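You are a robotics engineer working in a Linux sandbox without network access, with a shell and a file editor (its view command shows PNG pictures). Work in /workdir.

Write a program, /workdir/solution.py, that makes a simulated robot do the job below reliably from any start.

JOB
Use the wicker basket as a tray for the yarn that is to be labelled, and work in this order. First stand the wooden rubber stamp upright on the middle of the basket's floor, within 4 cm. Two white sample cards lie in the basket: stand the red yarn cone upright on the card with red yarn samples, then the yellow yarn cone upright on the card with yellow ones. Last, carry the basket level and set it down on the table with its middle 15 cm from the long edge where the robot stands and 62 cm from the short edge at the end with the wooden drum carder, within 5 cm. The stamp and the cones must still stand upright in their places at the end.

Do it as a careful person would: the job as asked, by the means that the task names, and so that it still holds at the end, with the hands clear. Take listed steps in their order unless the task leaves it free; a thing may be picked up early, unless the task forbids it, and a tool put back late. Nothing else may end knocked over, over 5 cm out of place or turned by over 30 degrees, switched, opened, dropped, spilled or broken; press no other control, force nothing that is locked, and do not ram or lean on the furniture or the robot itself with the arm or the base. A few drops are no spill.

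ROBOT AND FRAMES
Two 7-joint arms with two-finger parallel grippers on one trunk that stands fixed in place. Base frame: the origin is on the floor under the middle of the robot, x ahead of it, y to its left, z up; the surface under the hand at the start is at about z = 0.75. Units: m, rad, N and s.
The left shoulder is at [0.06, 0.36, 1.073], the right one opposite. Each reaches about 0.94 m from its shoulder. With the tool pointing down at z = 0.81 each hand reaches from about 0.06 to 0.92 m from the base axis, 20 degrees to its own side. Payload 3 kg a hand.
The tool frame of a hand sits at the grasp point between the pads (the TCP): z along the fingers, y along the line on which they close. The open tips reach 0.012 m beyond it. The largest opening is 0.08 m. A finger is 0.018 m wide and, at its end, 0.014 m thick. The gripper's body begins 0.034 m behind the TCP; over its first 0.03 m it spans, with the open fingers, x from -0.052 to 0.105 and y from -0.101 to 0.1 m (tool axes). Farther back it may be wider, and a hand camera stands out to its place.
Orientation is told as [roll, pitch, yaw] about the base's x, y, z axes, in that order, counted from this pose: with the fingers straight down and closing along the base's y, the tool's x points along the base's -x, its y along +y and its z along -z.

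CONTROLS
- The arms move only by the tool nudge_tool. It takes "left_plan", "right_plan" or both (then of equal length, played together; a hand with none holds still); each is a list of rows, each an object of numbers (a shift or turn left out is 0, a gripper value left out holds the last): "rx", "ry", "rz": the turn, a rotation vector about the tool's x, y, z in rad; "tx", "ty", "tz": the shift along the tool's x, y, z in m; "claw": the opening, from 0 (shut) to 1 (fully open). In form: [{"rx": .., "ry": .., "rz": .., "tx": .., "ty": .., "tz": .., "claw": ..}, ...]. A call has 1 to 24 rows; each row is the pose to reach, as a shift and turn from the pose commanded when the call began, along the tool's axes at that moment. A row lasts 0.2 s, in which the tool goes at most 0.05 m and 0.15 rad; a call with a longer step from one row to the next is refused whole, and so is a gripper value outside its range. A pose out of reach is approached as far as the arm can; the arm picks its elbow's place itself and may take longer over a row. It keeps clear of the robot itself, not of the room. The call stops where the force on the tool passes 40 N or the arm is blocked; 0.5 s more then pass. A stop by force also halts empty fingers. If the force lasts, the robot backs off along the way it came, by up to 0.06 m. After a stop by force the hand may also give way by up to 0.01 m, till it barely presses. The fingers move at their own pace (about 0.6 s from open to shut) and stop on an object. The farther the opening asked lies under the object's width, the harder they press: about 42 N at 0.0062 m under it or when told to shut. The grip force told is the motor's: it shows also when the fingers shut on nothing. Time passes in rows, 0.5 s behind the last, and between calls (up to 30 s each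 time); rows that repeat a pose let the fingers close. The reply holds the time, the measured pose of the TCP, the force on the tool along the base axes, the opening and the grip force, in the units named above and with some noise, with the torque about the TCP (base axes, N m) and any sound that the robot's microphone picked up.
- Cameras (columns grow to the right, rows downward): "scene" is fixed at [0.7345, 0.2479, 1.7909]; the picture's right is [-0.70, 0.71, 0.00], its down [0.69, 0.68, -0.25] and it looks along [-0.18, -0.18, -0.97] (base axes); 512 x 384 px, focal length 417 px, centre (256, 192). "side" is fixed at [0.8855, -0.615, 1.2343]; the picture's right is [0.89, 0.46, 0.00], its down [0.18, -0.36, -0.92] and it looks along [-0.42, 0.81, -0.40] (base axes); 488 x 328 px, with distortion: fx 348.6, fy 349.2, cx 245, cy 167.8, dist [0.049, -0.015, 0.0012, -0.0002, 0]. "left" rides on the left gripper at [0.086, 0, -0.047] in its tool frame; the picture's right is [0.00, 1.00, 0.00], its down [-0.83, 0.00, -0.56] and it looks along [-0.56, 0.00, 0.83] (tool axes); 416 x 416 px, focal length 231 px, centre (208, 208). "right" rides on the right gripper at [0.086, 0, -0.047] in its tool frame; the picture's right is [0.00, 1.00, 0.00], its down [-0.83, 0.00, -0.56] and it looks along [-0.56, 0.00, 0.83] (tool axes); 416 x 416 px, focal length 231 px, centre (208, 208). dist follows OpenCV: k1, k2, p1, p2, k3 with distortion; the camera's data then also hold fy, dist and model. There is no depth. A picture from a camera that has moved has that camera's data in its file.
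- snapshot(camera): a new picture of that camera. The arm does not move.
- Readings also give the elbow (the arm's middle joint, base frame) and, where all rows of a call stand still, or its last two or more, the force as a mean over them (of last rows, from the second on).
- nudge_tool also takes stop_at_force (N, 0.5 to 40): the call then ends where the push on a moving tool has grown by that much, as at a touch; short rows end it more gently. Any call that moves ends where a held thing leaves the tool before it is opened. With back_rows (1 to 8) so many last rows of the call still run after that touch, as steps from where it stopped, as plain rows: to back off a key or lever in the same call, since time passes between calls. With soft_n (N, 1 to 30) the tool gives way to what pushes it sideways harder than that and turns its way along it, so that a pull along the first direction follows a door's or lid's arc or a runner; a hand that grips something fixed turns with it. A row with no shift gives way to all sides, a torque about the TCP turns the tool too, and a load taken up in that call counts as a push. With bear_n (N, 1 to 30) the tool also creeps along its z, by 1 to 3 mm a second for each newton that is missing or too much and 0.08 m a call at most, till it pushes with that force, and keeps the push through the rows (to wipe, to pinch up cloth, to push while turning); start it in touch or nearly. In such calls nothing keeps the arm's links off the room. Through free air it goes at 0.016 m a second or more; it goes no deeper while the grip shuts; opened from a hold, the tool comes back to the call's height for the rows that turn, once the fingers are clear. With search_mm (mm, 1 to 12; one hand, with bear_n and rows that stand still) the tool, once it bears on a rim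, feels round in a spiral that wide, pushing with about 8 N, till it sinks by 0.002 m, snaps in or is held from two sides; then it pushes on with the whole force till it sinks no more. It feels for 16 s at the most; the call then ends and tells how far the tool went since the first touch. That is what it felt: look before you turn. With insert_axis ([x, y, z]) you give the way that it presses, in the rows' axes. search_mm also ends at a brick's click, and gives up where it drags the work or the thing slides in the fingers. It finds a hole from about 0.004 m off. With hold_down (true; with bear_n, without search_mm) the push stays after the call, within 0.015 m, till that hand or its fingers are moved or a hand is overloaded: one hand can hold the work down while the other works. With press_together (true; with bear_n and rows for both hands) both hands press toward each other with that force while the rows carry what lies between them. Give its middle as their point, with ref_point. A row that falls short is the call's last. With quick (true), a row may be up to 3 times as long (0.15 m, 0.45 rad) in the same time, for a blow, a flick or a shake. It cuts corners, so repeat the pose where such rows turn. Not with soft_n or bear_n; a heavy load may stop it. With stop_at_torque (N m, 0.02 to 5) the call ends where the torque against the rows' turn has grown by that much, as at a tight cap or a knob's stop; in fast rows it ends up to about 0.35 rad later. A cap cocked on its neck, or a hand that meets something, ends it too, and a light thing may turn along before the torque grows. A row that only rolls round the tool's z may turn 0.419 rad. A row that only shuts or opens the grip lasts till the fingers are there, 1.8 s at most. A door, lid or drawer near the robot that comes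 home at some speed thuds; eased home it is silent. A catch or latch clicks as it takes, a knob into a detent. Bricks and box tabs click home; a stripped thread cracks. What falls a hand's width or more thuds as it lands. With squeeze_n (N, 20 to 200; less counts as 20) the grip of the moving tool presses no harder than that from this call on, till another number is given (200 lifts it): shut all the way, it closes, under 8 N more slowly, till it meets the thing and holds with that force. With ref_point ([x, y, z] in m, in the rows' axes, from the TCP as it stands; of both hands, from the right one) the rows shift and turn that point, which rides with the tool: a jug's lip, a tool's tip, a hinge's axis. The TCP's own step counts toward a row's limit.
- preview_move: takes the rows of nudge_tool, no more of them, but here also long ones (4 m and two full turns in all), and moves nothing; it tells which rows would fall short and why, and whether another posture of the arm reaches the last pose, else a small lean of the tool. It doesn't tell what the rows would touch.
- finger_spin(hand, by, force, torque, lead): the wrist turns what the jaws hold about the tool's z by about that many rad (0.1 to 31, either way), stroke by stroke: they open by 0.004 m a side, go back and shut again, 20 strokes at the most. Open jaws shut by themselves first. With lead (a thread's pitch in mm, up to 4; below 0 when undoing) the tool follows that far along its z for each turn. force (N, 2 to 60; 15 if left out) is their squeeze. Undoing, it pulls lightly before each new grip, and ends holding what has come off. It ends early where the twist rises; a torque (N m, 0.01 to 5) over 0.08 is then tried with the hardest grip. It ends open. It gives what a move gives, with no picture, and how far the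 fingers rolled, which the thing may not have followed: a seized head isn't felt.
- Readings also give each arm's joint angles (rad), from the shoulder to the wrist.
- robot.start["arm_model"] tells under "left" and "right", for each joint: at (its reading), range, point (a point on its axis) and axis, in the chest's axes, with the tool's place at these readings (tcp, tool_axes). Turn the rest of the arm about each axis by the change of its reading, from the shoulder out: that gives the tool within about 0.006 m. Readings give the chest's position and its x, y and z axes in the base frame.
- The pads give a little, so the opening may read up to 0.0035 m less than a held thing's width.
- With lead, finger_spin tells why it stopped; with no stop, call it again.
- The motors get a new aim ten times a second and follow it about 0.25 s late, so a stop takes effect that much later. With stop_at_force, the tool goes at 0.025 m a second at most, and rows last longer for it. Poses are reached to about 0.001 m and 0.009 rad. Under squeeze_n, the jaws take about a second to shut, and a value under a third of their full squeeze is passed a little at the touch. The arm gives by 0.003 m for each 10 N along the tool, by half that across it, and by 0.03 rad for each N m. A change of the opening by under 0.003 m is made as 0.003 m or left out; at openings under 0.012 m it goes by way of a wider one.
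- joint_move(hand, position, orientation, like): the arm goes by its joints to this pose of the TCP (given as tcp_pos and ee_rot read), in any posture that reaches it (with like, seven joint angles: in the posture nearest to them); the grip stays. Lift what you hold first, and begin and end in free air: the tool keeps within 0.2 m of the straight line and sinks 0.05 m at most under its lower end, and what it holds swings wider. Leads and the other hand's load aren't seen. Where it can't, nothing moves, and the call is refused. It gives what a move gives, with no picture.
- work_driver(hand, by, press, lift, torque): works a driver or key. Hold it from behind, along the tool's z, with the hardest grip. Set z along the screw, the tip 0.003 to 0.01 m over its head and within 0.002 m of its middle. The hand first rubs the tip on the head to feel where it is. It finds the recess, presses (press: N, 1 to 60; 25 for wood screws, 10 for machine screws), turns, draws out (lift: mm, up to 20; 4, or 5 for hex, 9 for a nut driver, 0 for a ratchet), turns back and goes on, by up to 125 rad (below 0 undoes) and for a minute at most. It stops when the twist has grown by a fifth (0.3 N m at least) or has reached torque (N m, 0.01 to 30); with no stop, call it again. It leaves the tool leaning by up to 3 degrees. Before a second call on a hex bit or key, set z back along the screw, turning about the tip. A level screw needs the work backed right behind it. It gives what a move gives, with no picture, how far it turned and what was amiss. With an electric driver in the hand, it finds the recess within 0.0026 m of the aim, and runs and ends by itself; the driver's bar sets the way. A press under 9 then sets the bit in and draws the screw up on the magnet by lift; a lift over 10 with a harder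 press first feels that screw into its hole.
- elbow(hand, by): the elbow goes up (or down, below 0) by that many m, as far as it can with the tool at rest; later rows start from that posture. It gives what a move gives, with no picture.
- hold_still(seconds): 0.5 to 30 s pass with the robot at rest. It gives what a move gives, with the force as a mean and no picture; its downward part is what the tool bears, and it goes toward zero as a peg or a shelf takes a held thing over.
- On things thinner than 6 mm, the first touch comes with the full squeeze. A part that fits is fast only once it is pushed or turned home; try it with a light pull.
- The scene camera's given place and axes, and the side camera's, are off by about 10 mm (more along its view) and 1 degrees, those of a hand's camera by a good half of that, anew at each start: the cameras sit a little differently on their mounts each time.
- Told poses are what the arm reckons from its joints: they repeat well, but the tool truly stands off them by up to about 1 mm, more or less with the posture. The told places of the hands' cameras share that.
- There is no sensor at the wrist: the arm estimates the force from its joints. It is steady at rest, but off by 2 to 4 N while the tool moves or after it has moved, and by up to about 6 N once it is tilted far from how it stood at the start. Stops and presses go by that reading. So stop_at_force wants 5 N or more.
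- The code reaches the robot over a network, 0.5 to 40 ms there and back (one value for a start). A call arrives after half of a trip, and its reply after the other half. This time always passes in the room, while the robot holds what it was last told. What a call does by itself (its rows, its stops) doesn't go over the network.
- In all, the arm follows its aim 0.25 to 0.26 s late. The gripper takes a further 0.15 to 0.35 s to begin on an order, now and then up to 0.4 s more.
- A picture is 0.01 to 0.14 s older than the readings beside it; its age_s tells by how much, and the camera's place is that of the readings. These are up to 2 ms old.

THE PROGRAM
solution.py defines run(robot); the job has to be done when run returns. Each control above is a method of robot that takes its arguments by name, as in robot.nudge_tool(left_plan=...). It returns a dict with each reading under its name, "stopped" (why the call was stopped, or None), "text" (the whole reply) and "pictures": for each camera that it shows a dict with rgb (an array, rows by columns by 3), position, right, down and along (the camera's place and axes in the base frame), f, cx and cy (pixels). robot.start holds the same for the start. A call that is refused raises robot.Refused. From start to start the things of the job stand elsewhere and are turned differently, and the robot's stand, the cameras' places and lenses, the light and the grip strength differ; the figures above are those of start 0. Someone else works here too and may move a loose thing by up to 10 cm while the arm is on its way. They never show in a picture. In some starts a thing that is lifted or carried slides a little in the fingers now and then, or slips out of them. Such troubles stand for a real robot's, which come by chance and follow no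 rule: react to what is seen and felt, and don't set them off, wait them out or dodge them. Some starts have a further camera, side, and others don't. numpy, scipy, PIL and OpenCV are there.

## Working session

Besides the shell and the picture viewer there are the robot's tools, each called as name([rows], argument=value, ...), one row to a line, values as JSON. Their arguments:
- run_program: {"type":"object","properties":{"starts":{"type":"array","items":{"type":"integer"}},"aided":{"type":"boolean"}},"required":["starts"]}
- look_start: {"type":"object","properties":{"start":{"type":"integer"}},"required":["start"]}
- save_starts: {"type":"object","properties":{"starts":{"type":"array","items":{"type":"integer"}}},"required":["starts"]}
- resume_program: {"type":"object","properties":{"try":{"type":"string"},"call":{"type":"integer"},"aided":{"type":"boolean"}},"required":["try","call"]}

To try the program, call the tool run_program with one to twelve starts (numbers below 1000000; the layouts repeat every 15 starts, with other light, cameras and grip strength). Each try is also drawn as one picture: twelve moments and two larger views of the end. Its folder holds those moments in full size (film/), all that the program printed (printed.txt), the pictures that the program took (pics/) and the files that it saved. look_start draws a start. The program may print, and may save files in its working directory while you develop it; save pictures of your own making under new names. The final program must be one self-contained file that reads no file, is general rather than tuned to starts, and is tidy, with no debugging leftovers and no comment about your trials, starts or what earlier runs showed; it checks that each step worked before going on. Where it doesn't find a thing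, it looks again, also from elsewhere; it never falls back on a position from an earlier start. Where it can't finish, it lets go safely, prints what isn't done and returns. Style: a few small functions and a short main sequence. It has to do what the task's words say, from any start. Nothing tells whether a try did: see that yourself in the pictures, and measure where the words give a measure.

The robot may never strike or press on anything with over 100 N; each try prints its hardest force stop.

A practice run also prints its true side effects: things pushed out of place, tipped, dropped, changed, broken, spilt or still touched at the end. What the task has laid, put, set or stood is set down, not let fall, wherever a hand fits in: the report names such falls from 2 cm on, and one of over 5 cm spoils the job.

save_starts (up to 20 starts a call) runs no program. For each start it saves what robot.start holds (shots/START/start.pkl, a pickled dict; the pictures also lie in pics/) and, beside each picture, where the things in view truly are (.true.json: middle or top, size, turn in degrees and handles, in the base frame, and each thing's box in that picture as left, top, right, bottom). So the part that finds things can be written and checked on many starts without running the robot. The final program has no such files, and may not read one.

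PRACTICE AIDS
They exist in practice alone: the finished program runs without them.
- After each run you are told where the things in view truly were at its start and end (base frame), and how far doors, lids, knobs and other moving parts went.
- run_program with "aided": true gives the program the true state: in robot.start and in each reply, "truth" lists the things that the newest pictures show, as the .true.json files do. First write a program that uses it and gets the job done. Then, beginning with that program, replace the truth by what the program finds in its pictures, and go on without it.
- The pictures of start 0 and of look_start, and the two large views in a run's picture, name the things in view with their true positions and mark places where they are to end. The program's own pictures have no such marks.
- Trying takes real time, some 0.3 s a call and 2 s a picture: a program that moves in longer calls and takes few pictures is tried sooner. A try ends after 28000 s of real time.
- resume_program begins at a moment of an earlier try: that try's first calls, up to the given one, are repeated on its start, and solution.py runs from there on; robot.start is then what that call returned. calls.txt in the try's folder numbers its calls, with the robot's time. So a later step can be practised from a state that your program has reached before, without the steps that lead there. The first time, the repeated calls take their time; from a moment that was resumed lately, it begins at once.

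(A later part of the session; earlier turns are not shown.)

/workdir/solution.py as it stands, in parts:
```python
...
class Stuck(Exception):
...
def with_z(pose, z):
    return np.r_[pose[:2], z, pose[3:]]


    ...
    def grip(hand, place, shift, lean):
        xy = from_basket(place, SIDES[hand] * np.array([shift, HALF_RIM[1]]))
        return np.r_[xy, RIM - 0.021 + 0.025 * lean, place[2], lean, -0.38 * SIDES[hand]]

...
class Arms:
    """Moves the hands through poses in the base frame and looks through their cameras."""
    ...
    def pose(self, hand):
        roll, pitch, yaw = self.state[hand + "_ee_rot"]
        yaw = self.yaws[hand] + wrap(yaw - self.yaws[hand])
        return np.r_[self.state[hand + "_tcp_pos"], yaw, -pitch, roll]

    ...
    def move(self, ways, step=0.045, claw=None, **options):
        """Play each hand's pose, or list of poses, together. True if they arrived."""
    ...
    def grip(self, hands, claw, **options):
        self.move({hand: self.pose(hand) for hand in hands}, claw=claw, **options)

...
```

View /workdir/v/a.png

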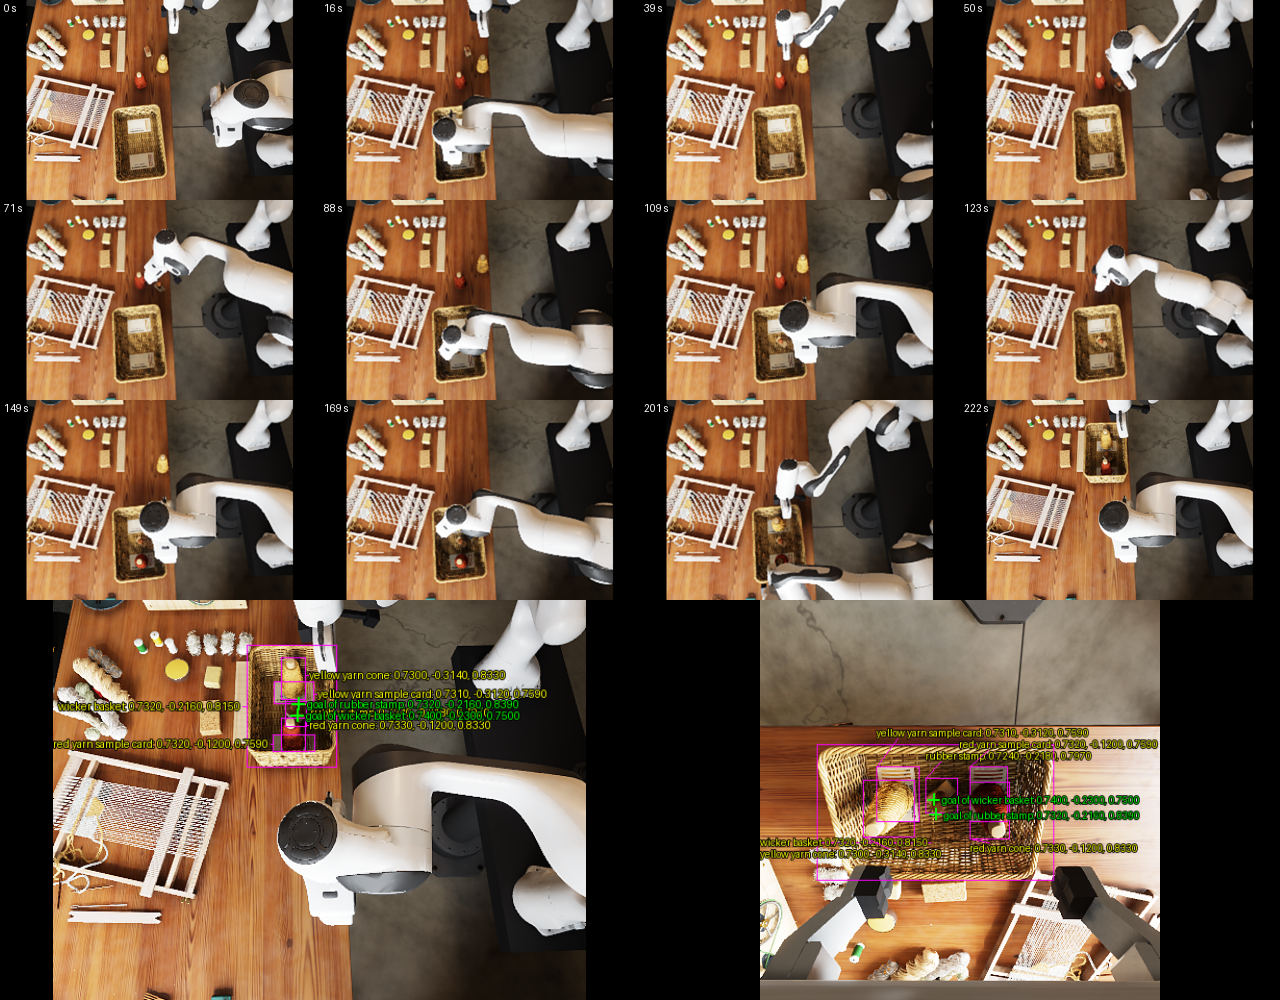

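```bash
cd /workdir && cat > tr.py <<'E'
import pickle,sys
log=pickle.load(open(f'runs/{sys.argv[1]}/log.pkl','rb')); last={}
for i,(tag,r) in enumerate(log):
    for t in r.get('truth',[]):
        if 'centre' in t and any(w in t['name'] for w in sys.argv[2:]):
            v=(t['centre'],t['yaw'],t['tilt'])
            if last.get(t['name'])!=v: print(i,tag,r.get('clock'),t['name'],v); last[t['name']]=v
E
python3 tr.py 010_start10 stamp basket; for s in 0 4; do grep -E "squeeze|stop_at_force': (6|12)|rows (1[2-9]|20)|cards|grips" runs/010_start$s/out.txt | cut -c1-200; done
```

```text
0 start 0.0 rubber stamp ([0.724, -0.265, 0.789], 103.0, 0)
0 start 0.0 wicker basket ([0.771, 0.302, 0.815], 95.0, 0)
34 move 40.5 rubber stamp ([0.724, -0.264, 0.79], 103.0, 1)
35 move 44.5 rubber stamp ([0.646, -0.003, 0.827], 129.0, 1)
36 move 46.9 rubber stamp ([0.647, -0.004, 0.789], 129.0, 1)
37 move 48.4 rubber stamp ([0.657, -0.02, 0.789], 129.0, 0)
38 move 50.2 rubber stamp ([0.657, -0.02, 0.789], 130.0, 0)
68 move 84.0 rubber stamp ([0.655, -0.022, 0.79], 130.0, 4)
69 move 88.0 rubber stamp ([0.769, 0.305, 0.833], 140.0, 4)
70 move 90.5 rubber stamp ([0.769, 0.305, 0.797], 139.0, 0)
71 move 92.0 rubber stamp ([0.764, 0.298, 0.797], 139.0, 0)
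174 move 202.0 rubber stamp ([0.764, 0.302, 0.797], 140.0, 0)
174 move 202.0 wicker basket ([0.771, 0.305, 0.815], 95.0, 0)
175 move 206.6 rubber stamp ([0.728, -0.117, 0.813], 135.0, 4)
175 move 206.6 wicker basket ([0.735, -0.115, 0.831], 90.0, 4)
176 move 208.1 rubber stamp ([0.725, -0.218, 0.814], 134.0, 3)
176 move 208.1 wicker basket ([0.732, -0.216, 0.833], 90.0, 3)
177 move 209.7 rubber stamp ([0.724, -0.219, 0.8], 135.0, 1)
177 move 209.7 wicker basket ([0.732, -0.217, 0.819], 90.0, 1)
178 move 211.2 rubber stamp ([0.724, -0.218, 0.797], 135.0, 0)
178 move 211.2 wicker basket ([0.732, -0.216, 0.815], 90.0, 0)
>> look_for_cards [] {'red cone': array([ 0.001, -0.094]), 'yellow cone': array([0.001, 0.095])} ('cards', array([0.42, 0.74, 0.96, 0.99], dtype=float32)) cpu 0.0
   #34 44.5 rows 1 {'squeeze_n': 40} [('r', [0.7347, -0.1813, 0.797], [-2.2, 2.8, -1.4], 0.0143)]  
   #36 49.2 rows 2 {'stop_at_force': 6} [('r', [0.5998, -0.2495, 0.7942], [-1.5, 3.5, 0.7], 0.0143)] stopped in row 2 (right hand): the force on the tool changed by as much as was asked; the commanded
   #69 88.5 rows 1 {'squeeze_n': 40} [('l', [0.5919, -0.2547, 0.7973], [-1.3, 2.3, 1.4], 0.0151)]  
   #70 93.3 rows 20  [('l', [0.6892, 0.2452, 0.9081], [0.9, 1.9, 0.7], 0.0151)]  
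   #72 97.2 rows 2 {'stop_at_force': 6} [('l', [0.6897, 0.3009, 0.8005], [-1.2, -0.4, -0.4], 0.0148)] stopped in row 2 (left hand): the force on the tool changed by as much as was asked; the commanded
   #105 136.7 rows 1 {'squeeze_n': 40} [('l', [0.7611, -0.073, 0.8725], [-0.5, 0.4, -0.7], 0.0403)]  
   #106 140.7 rows 16  [('l', [0.6906, 0.2069, 0.9144], [-0.1, 1.2, -2.5], 0.039)]  
   #107 142.8 rows 2 {'stop_at_force': 6} [('l', [0.6908, 0.2061, 0.884], [-1.2, -1.2, -2.3], 0.039)] stopped in row 2 (left hand): the force on the tool changed by as much as was asked; the commanded
   #139 176.1 rows 1 {'squeeze_n': 40} [('l', [0.6036, -0.0951, 0.872], [-1.4, -0.3, 0.2], 0.0447)]  
   #140 180.9 rows 20  [('l', [0.6917, 0.3957, 0.9293], [-1.2, -0.3, -2.0], 0.0447)]  
   #142 184.0 rows 2 {'stop_at_force': 6} [('l', [0.6903, 0.3969, 0.8801], [1.2, 2.0, -0.6], 0.0447)] stopped in row 2 (left hand): the force on the tool changed by as much as was asked; the commanded
>> rim_grips [] {'left': array([ 0.69 ,  0.473,  0.859,  0.   ,  0.   , -0.38 ]), 'right': array([0.69 , 0.127, 0.859, 0.   , 0.   , 0.38 ])}  cpu 0.2
>> rim_grips [] {'left': array([ 0.69 ,  0.473,  0.859,  0.011,  0.   , -0.38 ]), 'right': array([0.694, 0.127, 0.859, 0.011, 0.   , 0.38 ])} ('basket', (0.73)) cpu 0.1
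   #178 214.4 rows 1 {'squeeze_n': 200} [('l', [0.6893, 0.4738, 0.8597], [-0.8, 3.7, -1.2], 0.0122), ('r', [0.693, 0.1257, 0.8581], [-1.0, 0.5, -1.5], 0.0122)]  
   #179 219.2 rows 20  [('l', [0.6801, 0.0399, 0.8936], [-1.4, -2.4, -6.9], 0.014), ('r', [0.6802, -0.3081, 0.8727], [0.8, 1.9, -1.4], 0.0109)]  
   #181 222.6 rows 1 {'stop_at_force': 12} [('l', [0.6794, -0.008, 0.8595], [1.0, 1.1, -4.6], 0.0125), ('r', [0.6795, -0.3566, 0.861], [-2.6, 3.6, -0.4], 0.0117)] stopped in row 1 (right hand): the fo
>> look_for_cards [] {'red cone': array([0.   , 0.093]), 'yellow cone': array([-0.001, -0.096])} ('cards', array([0.34, 0.89, 0.99, 0.97], dtype=float32)) cpu 0.0
   #34 36.9 rows 1 {'squeeze_n': 40} [('r', [0.7717, -0.216, 0.7977], [1.2, 0.0, 2.8], 0.0183)]  
   #36 41.2 rows 2 {'stop_at_force': 6} [('r', [0.659, -0.2496, 0.7973], [0.2, 1.3, 1.1], 0.0171)] stopped in row 2 (right hand): the force on the tool changed by as much as was asked; the commanded p
   #69 84.5 rows 1 {'squeeze_n': 40} [('l', [0.655, -0.2484, 0.7977], [-0.2, -1.4, -0.3], 0.0174)]  
   #70 90.0 rows 20  [('l', [0.6761, 0.0365, 0.9613], [1.1, 1.0, -1.8], 0.0171)]  
   #71 93.6 rows 15  [('l', [0.6947, 0.2861, 0.8409], [-1.3, -1.3, 0.4], 0.0171)]  
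   #72 96.0 rows 2 {'stop_at_force': 6} [('l', [0.6948, 0.2857, 0.8023], [1.7, -2.0, 0.3], 0.0157)] stopped in row 2 (left hand): the force on the tool changed by as much as was asked; the commanded p
   #104 140.5 rows 1 {'squeeze_n': 40} [('l', [0.8114, -0.0592, 0.8728], [-0.1, -0.1, -1.3], 0.0409)]  
   #105 145.4 rows 20  [('l', [0.6998, 0.3804, 0.9142], [0.5, -0.1, -1.4], 0.0406)]  
   #106 147.7 rows 2 {'stop_at_force': 6} [('l', [0.7006, 0.3801, 0.8815], [-1.4, 0.2, -0.1], 0.0406)] stopped in row 2 (left hand): the force on the tool changed by as much as was asked; the commande
   #138 179.2 rows 1 {'squeeze_n': 40} [('l', [0.6767, -0.0873, 0.8721], [-0.9, 0.6, -0.2], 0.0447)]  
   #139 182.8 rows 15  [('l', [0.6882, 0.1904, 0.9165], [-2.1, -1.4, -1.4], 0.0447)]  
   #140 185.1 rows 2 {'stop_at_force': 6} [('l', [0.6884, 0.1903, 0.8808], [-0.8, 0.3, -0.8], 0.0447)] stopped in row 2 (left hand): the force on the tool changed by as much as was asked; the commande
>> rim_grips [] {'left': array([ 0.704,  0.459,  0.859, -0.057,  0.   , -0.38 ]), 'right': array([ 0.684,  0.113,  0.859, -0.057,  0.   ,  0.38 ])}  cpu 0.1
>> rim_grips [] {'left': array([ 0.705,  0.459,  0.859, -0.056,  0.   , -0.38 ]), 'right': array([ 0.685,  0.114,  0.859, -0.056,  0.   ,  0.38 ])} ('basket', (0.7)) cpu 0.1
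   #176 214.8 rows 1 {'squeeze_n': 200} [('l', [0.7047, 0.4606, 0.8581], [0.5, 2.1, 1.4], 0.0125), ('r', [0.6852, 0.112, 0.8572], [1.7, -5.2, 1.6], 0.0125)]  
   #177 219.4 rows 20  [('l', [0.7396, 0.0405, 0.8883], [-0.2, 2.2, -5.4], 0.0128), ('r', [0.7382, -0.3084, 0.877], [1.4, -2.8, -4.1], 0.0116)]  
   #179 222.8 rows 1 {'stop_at_force': 12} [('l', [0.739, -0.0572, 0.8582], [-0.7, 1.0, 0.1], 0.0125), ('r', [0.7391, -0.4065, 0.8575], [0.2, -4.0, -2.7], 0.0122)] stopped in row 1 (right hand): the f
```

```bash
cd /workdir && python3 - <<'E'
import pickle
log=pickle.load(open('runs/010_start10/log.pkl','rb'))
for i in(36,37,174,177): print(i,log[i][1]['text'][:1500],'\n')
E
sed -n 33,39p runs/010_start10/calls.txt | cut -c1-300
```

```text
36 clock: 46.9
left_tcp_pos: [0.4498, 0.5799, 1.1499]
left_ee_rot: [-0.003, 0.005, -0.001]
left_contact_force: [0.8, 0.8, -2.0]
left_moment: [0.01, 0.1, 0.01]
left_opening: 0.0799
left_grasp_force: 0.1
left_joint angles: [-0.281, -0.354, -0.204, 2.232, -0.073, 1.264, -0.452]
left_elbow: [0.023, 0.3669, 1.397]
right_tcp_pos: [0.651, -0.0012, 0.7941]
right_ee_rot: [0.0, -0.002, 0.527]
right_contact_force: [1.2, 0.3, 1.8]
right_moment: [-0.23, 0.25, 0.17]
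right_opening: 0.0148
right_grasp_force: 22.1
right_joint angles: [0.424, 0.815, 0.14, 1.6, -0.154, 0.735, 0.108]
right_elbow: [0.316, -0.2319, 1.2302]
right joints allow a turn about the tool's z of: [2.443, -4.189]
chest position: [0.0, -0.0, 1.0731]
chest axes: [[1.0, 0.0, 0.0], [0.0, 1.0, 0.0], [0.0, 0.0, 1.0]]
stopped in row 2 (right hand): the force on the tool changed by as much as was asked; the commanded pose now lies on the row's line, as far along as the tool got 

37 clock: 48.4
left_tcp_pos: [0.4498, 0.5799, 1.1499]
left_ee_rot: [-0.003, 0.005, -0.001]
left_contact_force: [0.7, 0.9, -2.1]
left_mean force: [0.71, 0.77, -2.02]
left_moment: [0.01, 0.09, 0.01]
left_opening: 0.0799
left_grasp_force: 0.1
left_joint angles: [-0.281, -0.354, -0.204, 2.232, -0.073, 1.264, -0.452]
left_elbow: [0.023, 0.3669, 1.397]
right_tcp_pos: [0.6511, -0.0003, 0.794]
right_ee_rot: [-0.002, -0.002, 0.527]
right_contact_force: [1.1, 0.1, 1.4]
right_mean force: [1.09, 0.13, 1.55]
right_moment: [-0.28, 0.23, 0.06]
right_opening: 0.0637
right_grasp_force: 0.1
right_joint angles: [0.426, 0.815, 0.14, 1.599, -0.154, 0.737, 0.11]
right_elbow: [0.3159, -0.231, 1.23]
right joints allow a turn about the tool's z of: [2.443, -4.189]
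chest position: [0.0, -0.0, 1.0731]
chest axes: [[1.0, 0.0, 0.0], [0.0, 1.0, 0.0], [0.0, 0.0, 1.0]] 

174 clock: 202.0
left_tcp_pos: [0.7947, 0.4815, 0.8611]
left_ee_rot: [-0.372, -0.1, 0.092]
left_contact_force: [-4.3, 3.2, -0.1]
left_mean force: [-3.53, 1.02, -0.86]
left_moment: [0.26, -0.3, 0.01]
left_opening: 0.0126
left_grasp_force: 21.7
left_joint angles: [-0.38, 0.859, 0.197, 1.365, 0.297, 0.915, -0.36]
left_elbow: [0.337, 0.453, 1.2178]
right_tcp_pos: [0.7477, 0.1276, 0.8637]
right_ee_rot: [0.368, -0.197, 0.078]
right_contact_force: [-0.9, -3.7, 1.4]
right_mean force: [-0.58, -2.41, 1.03]
right_moment: [-0.51, -0.01, -0.08]
right_opening: 0.0126
right_grasp_force: 21.5
right_joint angles: [0.49, 1.087, 0.164, 1.018, 0.148, 0.709, 0.332]
right_elbow: [0.334, -0.1978, 1.148]
left joints allow a turn about the tool's z of: [3.665, -2.618]
right joints allow a turn about the tool's z of: [1.92, -4.363]
chest position: [0.0001, 0.0002, 1.073]
chest axes: [[1.0, 0.0, 0.0], [0.0, 1.0, 0.0], [0.0, 0.0, 1.0]] 

177 clock: 209.7
left_tcp_pos: [0.7698, -0.0443, 0.8691]
left_ee_rot: [-0.36, -0.091, 0.003]
left_contact_force: [-1.8, 1.4, -6.5]
left_moment: [0.29, 0.04, 0.12]
left_opening: 0.013
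left_grasp_force: 22.0
left_joint angles: [0.347, 1.014, 0.208, 1.11, 0.155, 0.796, 0.326]
left_elbow: [0.347, 0.2381, 1.1709]
right_tcp_pos: [0.6943, -0.3957, 0.8784]
right_ee_rot: [0.352, -0.199, -0.026]
right_contact_force: [-1.0, -0.5, 1.0]
right_moment: [-0.46, -0.04, -0.31]
right_opening: 0.0104
right_grasp_force: 22.3
right_joint angles: [-0.389, 0.49, 0.298, 1.998, 0.447, 0.562, -0.511]
right_elbow: [0.2711, -0.42, 1.315]
left joints allow a turn about the tool's z of: [4.363, -1.92]
right joints allow a turn about the tool's z of: [2.793, -4.014]
chest position: [0.0002, 0.0002, 1.073]
chest axes: [[1.0, 0.0, -0.0001], [0.0, 1.0, 0.0], [0.0001, 0.0, 1.0]]
stopped in row 1 (right hand): the force on the tool changed by as much as was asked; the commanded pose now lies on the row's line, as far along as the tool got 

33 39.2 s nudge_tool
34 40.5 s nudge_tool
35 44.5 s nudge_tool
36 46.9 s nudge_tool
37 48.4 s nudge_tool
38 50.2 s nudge_tool
39 50.9 s nudge_tool
```

```bash
cd /workdir && cat > exp.py <<'E'
import glob,sys
s=''.join(open(f).read() for f in sorted(glob.glob('src/[a-d]_*.py')))+'\nDBG=[]\n'+open(sys.argv[1]).read()
open('solution.py','w').write(s)
E
cat > e1.py <<'E'
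def run(robot):
    a=Arms(robot); h='right'; a.yaws[h]=0.5
    def st():
        t=[t for t in a.state['truth'] if 'stamp' in t['name']][0]; return np.array(t['centre']),t['tilt']
    rng=np.random.default_rng(0)
    a.grip([h],0.8)
    for mode in ['plain','up2','up4','soft','plain','up2','up4','soft','plain','up2','up4','soft']:
        c=st()[0]; p=np.r_[c[:2]+rng.normal(0,0.003,2),0.798,rng.uniform(0,1),0,0]
        a.move({h:with_z(a.pose(h),0.85)},claw=1); a.move({h:with_z(p,0.85)}); a.move({h:p}); a.grip([h],0,squeeze_n=40); o=a.state[h+'_opening']
        a.move({h:[with_z(p,0.86),np.r_[0.65,0,0.83,p[3:]]]}); a.move({h:np.r_[0.65,0,0.786,p[3:]]},stop_at_force=6); c=st()[0]; q=a.pose(h); o2=a.state[h+'_opening']
        if mode=='soft': a.grip([h],0.3)
        if mode.startswith('up'): a.move({h:with_z(q,q[2]+0.001*int(mode[2]))},claw=0.8)
        else: a.grip([h],0.8)
        print(mode,o,o2,q[2],((st()[0]-c)*1000).round(),st()[1])
E
python3 exp.py e1.py
```

```text
(no output)
```

resume_program(try="010_start10", call=36, aided=true)

```text
start 10: the program ran to its end; ended at 169 s after 88 calls; force stops 0; side effects: none; picture: runs/011_start10/film.png
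truly, at the start (base frame, m): rubber stamp middle [0.724, -0.265, 0.789], turned 103.0 degrees; wicker basket middle [0.771, 0.302, 0.815], turned 95.0 degrees; red yarn cone middle [0.767, -0.046, 0.825], turned -49.0 degrees; red yarn sample card middle [0.763, 0.397, 0.759], turned 5.0 degrees; yellow yarn cone middle [0.635, -0.15, 0.825], turned 20.0 degrees; yellow yarn sample card middle [0.779, 0.207, 0.759], turned 5.0 degrees; pine table front strip top [0.72, 0.1, 0.75], turned -90.0 degrees; wide shed stick middle [0.895, -0.285, 0.754], turned -90.0 degrees
truly, at the end (base frame, m): rubber stamp middle [0.649, -0.003, 0.789], turned 135.0 degrees; wicker basket middle [0.771, 0.302, 0.815], turned 95.0 degrees; red yarn cone middle [0.767, -0.046, 0.825], turned -49.0 degrees; red yarn sample card middle [0.763, 0.397, 0.759], turned 5.0 degrees; yellow yarn cone middle [0.635, -0.15, 0.825], turned 20.0 degrees; yellow yarn sample card middle [0.779, 0.207, 0.759], turned 5.0 degrees; pine table front strip top [0.72, 0.1, 0.75], turned -90.0 degrees; warp beam middle [0.983, 0.162, 0.764], turned to -0.0 degrees (shut 0.0, open -14.0); wide shed stick middle [0.895, -0.285, 0.754], turned -90.0 degrees; sanding block middle [0.99, -0.22, 0.765], turned -86.0 degrees
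truly, parts that move: warp beam turns from 0 (shut) to -14 (open) degrees: -0 at the start, -0 to -0 on the way, -0 at the end; warp beam wing nut turns from 0 (shut) to 180 (open) degrees: 0 at the start, 0 to 0 on the way, 0 at the end
plain 0.0184 0.0148 0.7938 [-1.  0.  0.] 0
up2 0.0176 0.0148 0.7938 [-17.  13.   0.] 0
up4 0.0184 0.0148 0.7937 [ 11. -19.   0.] 0
soft 0.018 0.0148 0.7936 [ 0. -1.  0.] 0
plain 0.0169 0.0148 0.7937 [0. 0. 0.] 0
up2 0.0184 0.0148 0.7939 [ 10. -17.   0.] 0
up4 0.0173 0.0148 0.7939 [ 0. 22.  0.] 0
soft 0.0162 0.0148 0.7938 [ 0. -1.  0.] 0
plain 0.0176 0.0148 0.7937 [-1. -1.  0.] 0
up2 0.018 0.0148 0.7939 [0. 0. 0.] 0
up4 0.0187 0.0148 0.7937 [-3. 22.  0.] 0
soft 0.0184 0.0148 0.794 [ 0. -2.  0.] 0
```

```bash
cd /workdir && cat > e1.py <<'E'
def run(robot):
    a=Arms(robot); h='right'; a.yaws[h]=0.5
    def st():
        t=[t for t in a.state['truth'] if 'stamp' in t['name']][0]; return np.array(t['centre']),t['tilt']
    rng=np.random.default_rng(1); res={}
    a.grip([h],0.8)
    for mode,lean in [(m,l) for l in (0,0,0,-0.17,-0.35,0,-0.35,0,-0.5,0) for m in('plain','soft','soft2')]:
        c=st()[0]; p=np.r_[c[:2]+rng.normal(0,0.003,2),0.798,rng.uniform(0,1),lean,0]
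        a.move({h:with_z(a.pose(h),0.87)},claw=1); a.move({h:with_z(p,0.87)}); a.move({h:p}); a.grip([h],0,squeeze_n=40); o=a.state[h+'_opening']
        a.move({h:[with_z(p,0.86),np.r_[0.64,0,0.83,p[3:]]]}); a.move({h:np.r_[0.64,0,0.786,p[3:]]},stop_at_force=6); c=st()[0]; q=a.pose(h); o2=a.state[h+'_opening']
        if mode=='soft': a.grip([h],0.3)
        if mode=='soft2': a.grip([h],(o2+0.006)/0.08); a.grip([h],(o2+0.014)/0.08)
        a.grip([h],0.8)
        res.setdefault(mode,[]).append((lean,int(np.linalg.norm(st()[0]-c)*1000),st()[1]))
    for k,v in res.items(): print(k,v)
E
python3 exp.py e1.py
```

```text
(no output)
```

resume_program(try="010_start10", call=36, aided=true)

```text
start 10: the program ran to its end; ended at 376 s after 241 calls; force stops 6, the hardest at 43 N; side effects: stamp tipped; picture: runs/012_start10/film.png
truly, at the start (base frame, m): rubber stamp middle [0.724, -0.265, 0.789], turned 103.0 degrees; wicker basket middle [0.771, 0.302, 0.815], turned 95.0 degrees; red yarn cone middle [0.767, -0.046, 0.825], turned -49.0 degrees; red yarn sample card middle [0.763, 0.397, 0.759], turned 5.0 degrees; yellow yarn cone middle [0.635, -0.15, 0.825], turned 20.0 degrees; yellow yarn sample card middle [0.779, 0.207, 0.759], turned 5.0 degrees; pine table front strip top [0.72, 0.1, 0.75], turned -90.0 degrees; wide shed stick middle [0.895, -0.285, 0.754], turned -90.0 degrees
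truly, at the end (base frame, m): rubber stamp middle [0.691, 0.036, 0.765], turned 128.0 degrees; wicker basket middle [0.778, 0.31, 0.815], turned 96.0 degrees; red yarn cone middle [0.768, -0.047, 0.825], turned -50.0 degrees; red yarn sample card middle [0.767, 0.402, 0.759], turned 6.0 degrees; yellow yarn cone middle [0.635, -0.15, 0.825], turned 20.0 degrees; yellow yarn sample card middle [0.784, 0.212, 0.759], turned 5.0 degrees; pine table front strip top [0.72, 0.1, 0.75], turned -90.0 degrees; warp beam middle [0.983, 0.162, 0.764], turned to -0.0 degrees (shut 0.0, open -14.0); wide shed stick middle [0.895, -0.285, 0.754], turned -90.0 degrees; sanding block middle [0.99, -0.22, 0.765], turned -86.0 degrees
truly, parts that move: warp beam turns from 0 (shut) to -14 (open) degrees: -0 at the start, -0 to -0 on the way, -0 at the end
plain [(0, 4, 0), (0, 1, 0), (0, 19, 0), (-0.17, 0, 92), (-0.35, 0, 92), (0, 0, 92), (-0.35, 0, 92), (0, 0, 92), (-0.5, 0, 92), (0, 0, 92)]
soft [(0, 1, 0), (0, 2, 0), (0, 1, 0), (-0.17, 0, 92), (-0.35, 0, 92), (0, 0, 92), (-0.35, 0, 92), (0, 0, 92), (-0.5, 0, 92), (0, 0, 92)]
soft2 [(0, 1, 0), (0, 1, 0), (0, 0, 92), (-0.17, 0, 92), (-0.35, 0, 92), (0, 0, 92), (-0.35, 0, 92), (0, 0, 92), (-0.5, 0, 92), (0, 0, 92)]
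```

```bash
cd /workdir; cat src/a_head.py src/b_see.py
```

```text
"""Load the wicker basket with the stamp and the two yarn cones, then carry it to its place.

The hand cameras find everything: pictures from a few nearby places give a height map, to
which the known shapes are fitted. Each round looks at the table, does the first step that
is still open and leaves it to the next look to confirm it.

A hand pose is [x, y, z, yaw, lean, roll]; a thing's pose is [x, y, z, yaw, tilt] of its
foot; the basket's pose is [x, y, yaw], with yaw 0 when its long side lies along y.
"""
from collections import namedtuple
from itertools import product, takewhile

import cv2
import numpy as np
from scipy.ndimage import maximum_filter1d
from scipy.sparse.csgraph import dijkstra
from scipy.spatial.transform import Rotation

TABLE, FLOOR, RIM = 0.75, 0.758, 0.88       # heights: table top, basket floor, basket rim
HALF_RIM = np.array([0.118, 0.173])         # from the basket's middle to its rim's centre line
HALF_CARD = np.array([0.064, 0.038])
FROM_CORNER = np.array([0.15, 0.62])        # the basket's goal, from the corner by the carder

# outline: (height, radius) pairs; grip: height of the TCP over the foot; widths: the openings
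# that tell a sound grip; slack: how far from its place it may stand
Kind = namedtuple("Kind", "outline grip widths slack")
CONE = Kind(np.array([(0, .029), (.02, .036), (.128, .02), (.131, .013), (.15, .012)]),
            0.122, (0.032, 0.058), 0.02)
KNOB = Kind(np.array([(0, .035), (.024, .035), (.025, .01), (.048, .009), (.06, .015), (.078, .011)]),
            0.048, (0.009, 0.026), 0.03)
STAMP, RED, YELLOW = "stamp", "red cone", "yellow cone"
KINDS = {STAMP: KNOB, RED: CONE, YELLOW: CONE}      # in the order of the job
LYING = np.radians(98)                              # tilt of a cone that lies on its side

SIDES = {"left": 1, "right": -1}
CELL, MAP_CORNER, MAP_SIZE = 0.003, np.array([0.3, -0.8]), (240, 540)

HOVER = 0.96                                # an empty hand clears everything at this height
REACH = 0.705                               # from shoulder to wrist
RELAY_COST = 1.0                            # of setting a thing down on the way

View = namedtuple("View", "matrix eye rgb")
Scene = namedtuple("Scene", "corner basket things")


class Stuck(Exception):
    """The job can't be taken any further."""


# ---------------------------------------------------------------- geometry

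def wrap(angle):
    return (angle + np.pi) % (2 * np.pi) - np.pi


def turn(yaw, tilt=0.0):
    return Rotation.from_euler("ZY", [yaw, tilt]).as_matrix()


def grid(*axes):
    return np.stack(np.meshgrid(*axes, indexing="ij"), axis=-1)


def span(low, high, step):
    return np.linspace(low, high, int(np.ceil((high - low) / step - 1e-6)) + 1)


def at_height(xy, z):
    return np.concatenate([xy, np.full(xy.shape[:-1] + (1,), z)], axis=-1)


def from_basket(basket, xy):
    return basket[:2] + xy @ turn(basket[2])[:2, :2].T


def to_basket(basket, xy):
    return (xy - basket[:2]) @ turn(basket[2])[:2, :2]


def outside_rim(basket, xy):
    """Signed distance from the centre line of the rim, a rectangle with round corners."""
    over = np.abs(to_basket(basket, xy)) - HALF_RIM + 0.02
    return np.linalg.norm(np.maximum(over, 0), axis=-1) + np.minimum(over.max(axis=-1), 0) - 0.02


def ground(basket, xy):
    return FLOOR if outside_rim(basket, xy) < 0 else TABLE


def outside_thing(kind, pose, points):
    """Signed distance of points from a thing, roughly."""
    local = (points - pose[:3]) @ turn(*pose[3:])
    z, radius = local[..., 2], np.linalg.norm(local[..., :2], axis=-1)
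    return np.max([radius - np.interp(z, *kind.outline.T), z - kind.outline[-1, 0], -z], axis=0)


def solid(kind, step):
    """Points that fill a thing standing at the origin."""
    across = span(-0.036, 0.036, step)
    points = grid(across, across, span(0, kind.outline[-1, 0], step)).reshape(-1, 3)
    return points[outside_thing(kind, np.zeros(5), points) <= 0]


# ---------------------------------------------------------------- seeing

def mount_offset(pictures):
    """How far a hand camera sits off its told place, from where it sees the open fingertips."""
    inner, end = np.array([0.04, 0.0456, 0.1021]), np.array([0.04, 0.0307, 0.0920])
    brightest = np.max([p["rgb"].max(axis=2) for p in pictures], axis=0)
    dark = cv2.morphologyEx(np.uint8(brightest[245:350] < 130), cv2.MORPH_OPEN, np.ones((7, 7)))
    tips = []
    for first, inner_side in ((70, 1), (246, 0)):
        blobs = cv2.connectedComponentsWithStats(dark[:, first:first + 100])[2][1:]
        if not len(blobs):
            return np.zeros(3)
        u, v, width = blobs[blobs[:, 4].argmax(), :3]
        tips.append((first + u + inner_side * width, 245 + v))
    f, (u, v) = pictures[0]["f"], np.mean(tips, axis=0) - [pictures[0]["cx"], pictures[0]["cy"]]
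    depth = 2 * inner[0] * f / (tips[1][0] - tips[0][0])
    along = inner[2] - depth
    offset = np.array([-u / f * depth, end[1] - v / f * (end[2] - along), along])
    return offset if np.abs(offset).max() < 0.025 else np.zeros(3)


def as_view(picture, offset):
    f, axes = picture["f"], np.array([picture[k] for k in ("right", "down", "along")])
    lens = np.array([[f, 0, picture["cx"] - 0.5], [0, f, picture["cy"] - 0.5], [0, 0, 1]])
    eye = picture["position"] + offset @ axes
    return View(lens @ np.c_[axes, -axes @ eye], eye, picture["rgb"])


def log_colours(view, points):
    """Logarithm of the RGB that a view shows at these points; nan outside the picture."""
    image = points @ view.matrix[:, :3].T + view.matrix[:, 3]
    pixels = np.atleast_3d(image[..., :2] / image[..., 2:]).reshape(len(points), -1, 2)
    rgb = cv2.remap(np.log(np.float32(view.rgb) + 8), np.float32(pixels), None,
                    cv2.INTER_LINEAR, borderValue=(np.nan,) * 3)
    return rgb.reshape(points.shape)


def point_cloud(views):
    """For each pixel of the last view, the level at which the other views agree with it."""
    def blur(image, sigma=1.8):
        return cv2.GaussianBlur(image, (0, 0), sigma)

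    def onto(view, z):
        return np.c_[view.matrix[:, :2], view.matrix[:, 2:] @ [z, 1]]

    greys = [np.log(np.float32(view.rgb) + 12).mean(axis=2) for view in views]
    *others, own = [blur(grey, 0.7) - blur(grey, 2.5) for grey in greys]
    levels, energy, match = TABLE + span(-0.015, 0.19, 0.003), blur(own * own) + 1e-4, []
    for z in levels:
        warped = [cv2.warpPerspective(other, onto(views[-1], z) @ np.linalg.inv(onto(view, z)),
                                      own.shape[::-1]) for other, view in zip(others, views)]
        alike = [2 * blur(w * own) / (blur(w * w) + energy) for w in warped]
        match.append((sum(alike) - np.min(alike, axis=0)) / (len(alike) - 1))
    level = np.uint8(np.argmax(match, axis=0))
    smooth = cv2.blur(np.float32(cv2.absdiff(cv2.medianBlur(level, 7), level) < 3), (5, 5))
    v, u = np.nonzero((np.max(match, axis=0) > 0.55) & (smooth > 0.7) & (level < len(levels) - 1))
    eye, rays = views[-1].eye, np.c_[u, v, np.ones(len(u))] @ np.linalg.inv(views[-1].matrix[:, :3]).T
    points = eye + rays * ((levels[level[v, u]] - eye[2]) / rays[:, 2])[:, None]
    return points[rays[:, 2] < -0.4]


def cells(xy):
    index = np.clip(np.rint((xy - MAP_CORNER) / CELL).astype(int), 0, np.array(MAP_SIZE) - 1)
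    return index[..., 0], index[..., 1]


def height_map(points):
    """[x, y, z] of the highest point in each cell of the table; z is nan where there is none."""
    top = at_height(MAP_CORNER + CELL * grid(*map(np.arange, MAP_SIZE)), np.nan)
    np.fmax.at(top[..., 2], cells(points[:, :2]), points[:, 2])
    top[[0, -1], :, 2] = top[:, [0, -1], 2] = np.nan
    return top


def fit(top, surface, spots, yaws):
    """Score and [x, y, yaw] of the place where a shape's upper surface matches the map best."""
    weights = (surface[:, 2] - TABLE) ** 3

    def scores(spots, yaw):
        turned = surface @ turn(yaw).T
        gap = np.abs(top[..., 2][cells(spots[:, None] + turned[:, :2])] - turned[:, 2])
        return np.nan_to_num(np.exp(-(gap / 0.015) ** 2) - 0.5 * (gap > 0.03)) @ weights / weights.sum()

    if not len(spots):
        return 0.0, None
    coarse = np.array([scores(spots, yaw) for yaw in yaws])
    k, n = np.unravel_index(coarse.argmax(), coarse.shape)
    spots = spots[n] + grid(*[span(-0.012, 0.012, 0.002)] * 2).reshape(-1, 2)
    yaws = yaws[k] + span(-1, 1, 0.2) * np.ptp(yaws[:2])
    fine = np.array([scores(spots, yaw) for yaw in yaws])
    share = np.exp((fine - fine.max()) / 0.04)
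    return fine.max(), np.r_[share.sum(axis=0) @ spots, share.sum(axis=1) @ yaws] / share.sum()


def find_basket(top):
    xy = grid(span(-0.13, 0.13, 0.007), span(-0.19, 0.19, 0.007))
    rim = at_height(xy[np.abs(outside_rim(np.zeros(3), xy)) < 0.008], RIM)
    spots = top[::4, ::4, :2].reshape(-1, 2)
    high = np.float32(np.abs(top[..., 2] - RIM) < 0.012)
    around = cv2.blur(high, (135, 135))[::4, ::4].ravel()
    score, basket = fit(top, rim[::3], spots[around > 0.7 * around.max()], span(-0.8, 0.8, 0.06))
    DBG.append(('basket',round(score,2)))
    return basket if score > 0.45 else None


def find_shape(top, basket, kind, tilt):
    """The best-matching pose of a shape with this tilt, or None."""
    points = solid(kind, 0.004) @ turn(0, tilt).T
    points = points[np.argsort(-points[:, 2])]
    surface = points[np.unique(np.rint(points[:, :2] / 0.004), axis=0, return_index=True)[1]]
    peak = surface[surface[:, 2] > points[0, 2] - 0.003].mean(axis=0) * [1, 1, 0]
    lift = -points[-1, 2]
    surface = surface - peak + [0, 0, TABLE + lift + 0.003]
    spots = top[::2, ::2][np.abs(top[::2, ::2, 2] - surface[:, 2].max()) < 0.015, :2]
    score, place = fit(top, surface, spots, span(-np.pi, np.pi, 0.25) if tilt else np.zeros(1))
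    DBG.append((('cone' if kind is CONE else 'knob')+('L' if tilt else ''),round(score,2)))
    if score < 0.3:
        return None
    xy = place[:2] - (turn(place[2]) @ peak)[:2]
    return np.r_[xy, ground(basket, xy) + lift, place[2], tilt]


def redness(tints):
    """Near 1 for red and near 0 for yellow, from samples of log(R / G) and log(G / B)."""
    red, yellow = np.nansum(tints, axis=0)
    return red / (red + yellow + 1e-9)


def yarn_redness(views, pose):
    yarn = solid(CONE, 0.005)
    yarn = yarn[(yarn[:, 2] > 0.07) & (yarn[:, 2] < 0.12)] * [0.8, 0.8, 1]
    nearest = min(views, key=lambda view: np.linalg.norm(view.eye - pose[:3]))
    return redness(-np.diff(log_colours(nearest, yarn @ turn(*pose[3:]).T + pose[:3])))


def wipe_basket(top, basket):
    top[np.abs(outside_rim(basket, top[..., :2]) + 0.004) < 0.022, 2] = np.nan


def wipe_thing(top, kind, pose):
    top[outside_thing(kind, pose, top) < 0.015, 2] = np.nan


def find_things(top, views, basket):
    """The poses of all three things by name, or None. What is found is wiped off the map."""
    wipe_basket(top, basket)
    cones = []
    for tilt in (0, 0, LYING, LYING):
        pose = find_shape(top, basket, CONE, tilt) if len(cones) < 2 else None
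        if pose is not None:
            cones.append(pose)
            wipe_thing(top, CONE, pose)
    stamp = find_shape(top, basket, KNOB, 0)
    if stamp is None or len(cones) < 2:
        return None
    yellow, red = sorted(cones, key=lambda pose: yarn_redness(views, pose))
    DBG.append(('hue',round(yarn_redness(views,yellow),2),round(yarn_redness(views,red),2)))
    return {STAMP: stamp, RED: red, YELLOW: yellow}


def find_cards(view, basket):
    """The middle of each cone's card in the basket's frame, or None."""
    xy = grid(span(-0.11, 0.11, 0.002), span(-0.16, 0.16, 0.002))
    rgb = log_colours(view, at_height(from_basket(basket, xy), FLOOR))
    white = np.nan_to_num(rgb[..., 2] - rgb[..., 0], nan=-1)
    white = cv2.threshold(cv2.normalize(white, None, 0, 255, cv2.NORM_MINMAX, cv2.CV_8U), 0, 1, cv2.THRESH_OTSU)[1]
    cover = cv2.blur(np.float32(white), tuple(np.int32(HALF_CARD[::-1] / 0.001)), borderType=cv2.BORDER_CONSTANT)
    cards = []
    for half in (xy[..., 1] < -0.04, xy[..., 1] > 0.04):
        middle = xy[half & (cover >= cover[half].max() - 0.01)].mean(axis=0)
        card = rgb[(np.abs(xy - middle) < HALF_CARD - 0.007).all(axis=-1)]
        tint = -np.diff(card - np.nanmedian(card, axis=0), axis=1)
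        samples = tint[tint.sum(axis=1) >= np.nanpercentile(tint.sum(axis=1), 90)]
        cards.append((redness(samples), cover[half].max(), middle))
    yellow, red = sorted(cards, key=lambda card: card[0])
    DBG.append(('cards',np.round([yellow[0],red[0],yellow[1],red[1]],2)))
    if min(red[1], yellow[1]) > 0.5 and red[0] - yellow[0] > 0.1:
        return {RED: red[2], YELLOW: yellow[2]}


def find_corner(view):
    """[x, y] of the table's near right corner, where reddish wood meets the floor, or None."""
    xs, ys = span(0.35, 0.8, 0.004), span(-1.15, -0.5, 0.004)
    rgb = log_colours(view, at_height(grid(xs, ys), TABLE))
    wood = rgb[..., 0] - rgb[..., 1]

    def edge(band, places):
        line = np.ma.median(np.ma.masked_invalid(band), axis=1).filled(np.nan)
        rise = np.nan_to_num(np.convolve(line, [1, 1, 1, 0, -1, -1, -1], "valid") / 3)
        return places[3 + rise.argmax()], rise.max()

    x, step_x = edge(wood[:, ys > -0.72], xs)
    y, step_y = edge(wood[(xs > x + 0.02) & (xs < x + 0.15)].T, ys)
    DBG.append(('corner',round(step_x,2),round(step_y,2)))
    return np.array([x, y]) if min(step_x, step_y) > 0.12 else None
```

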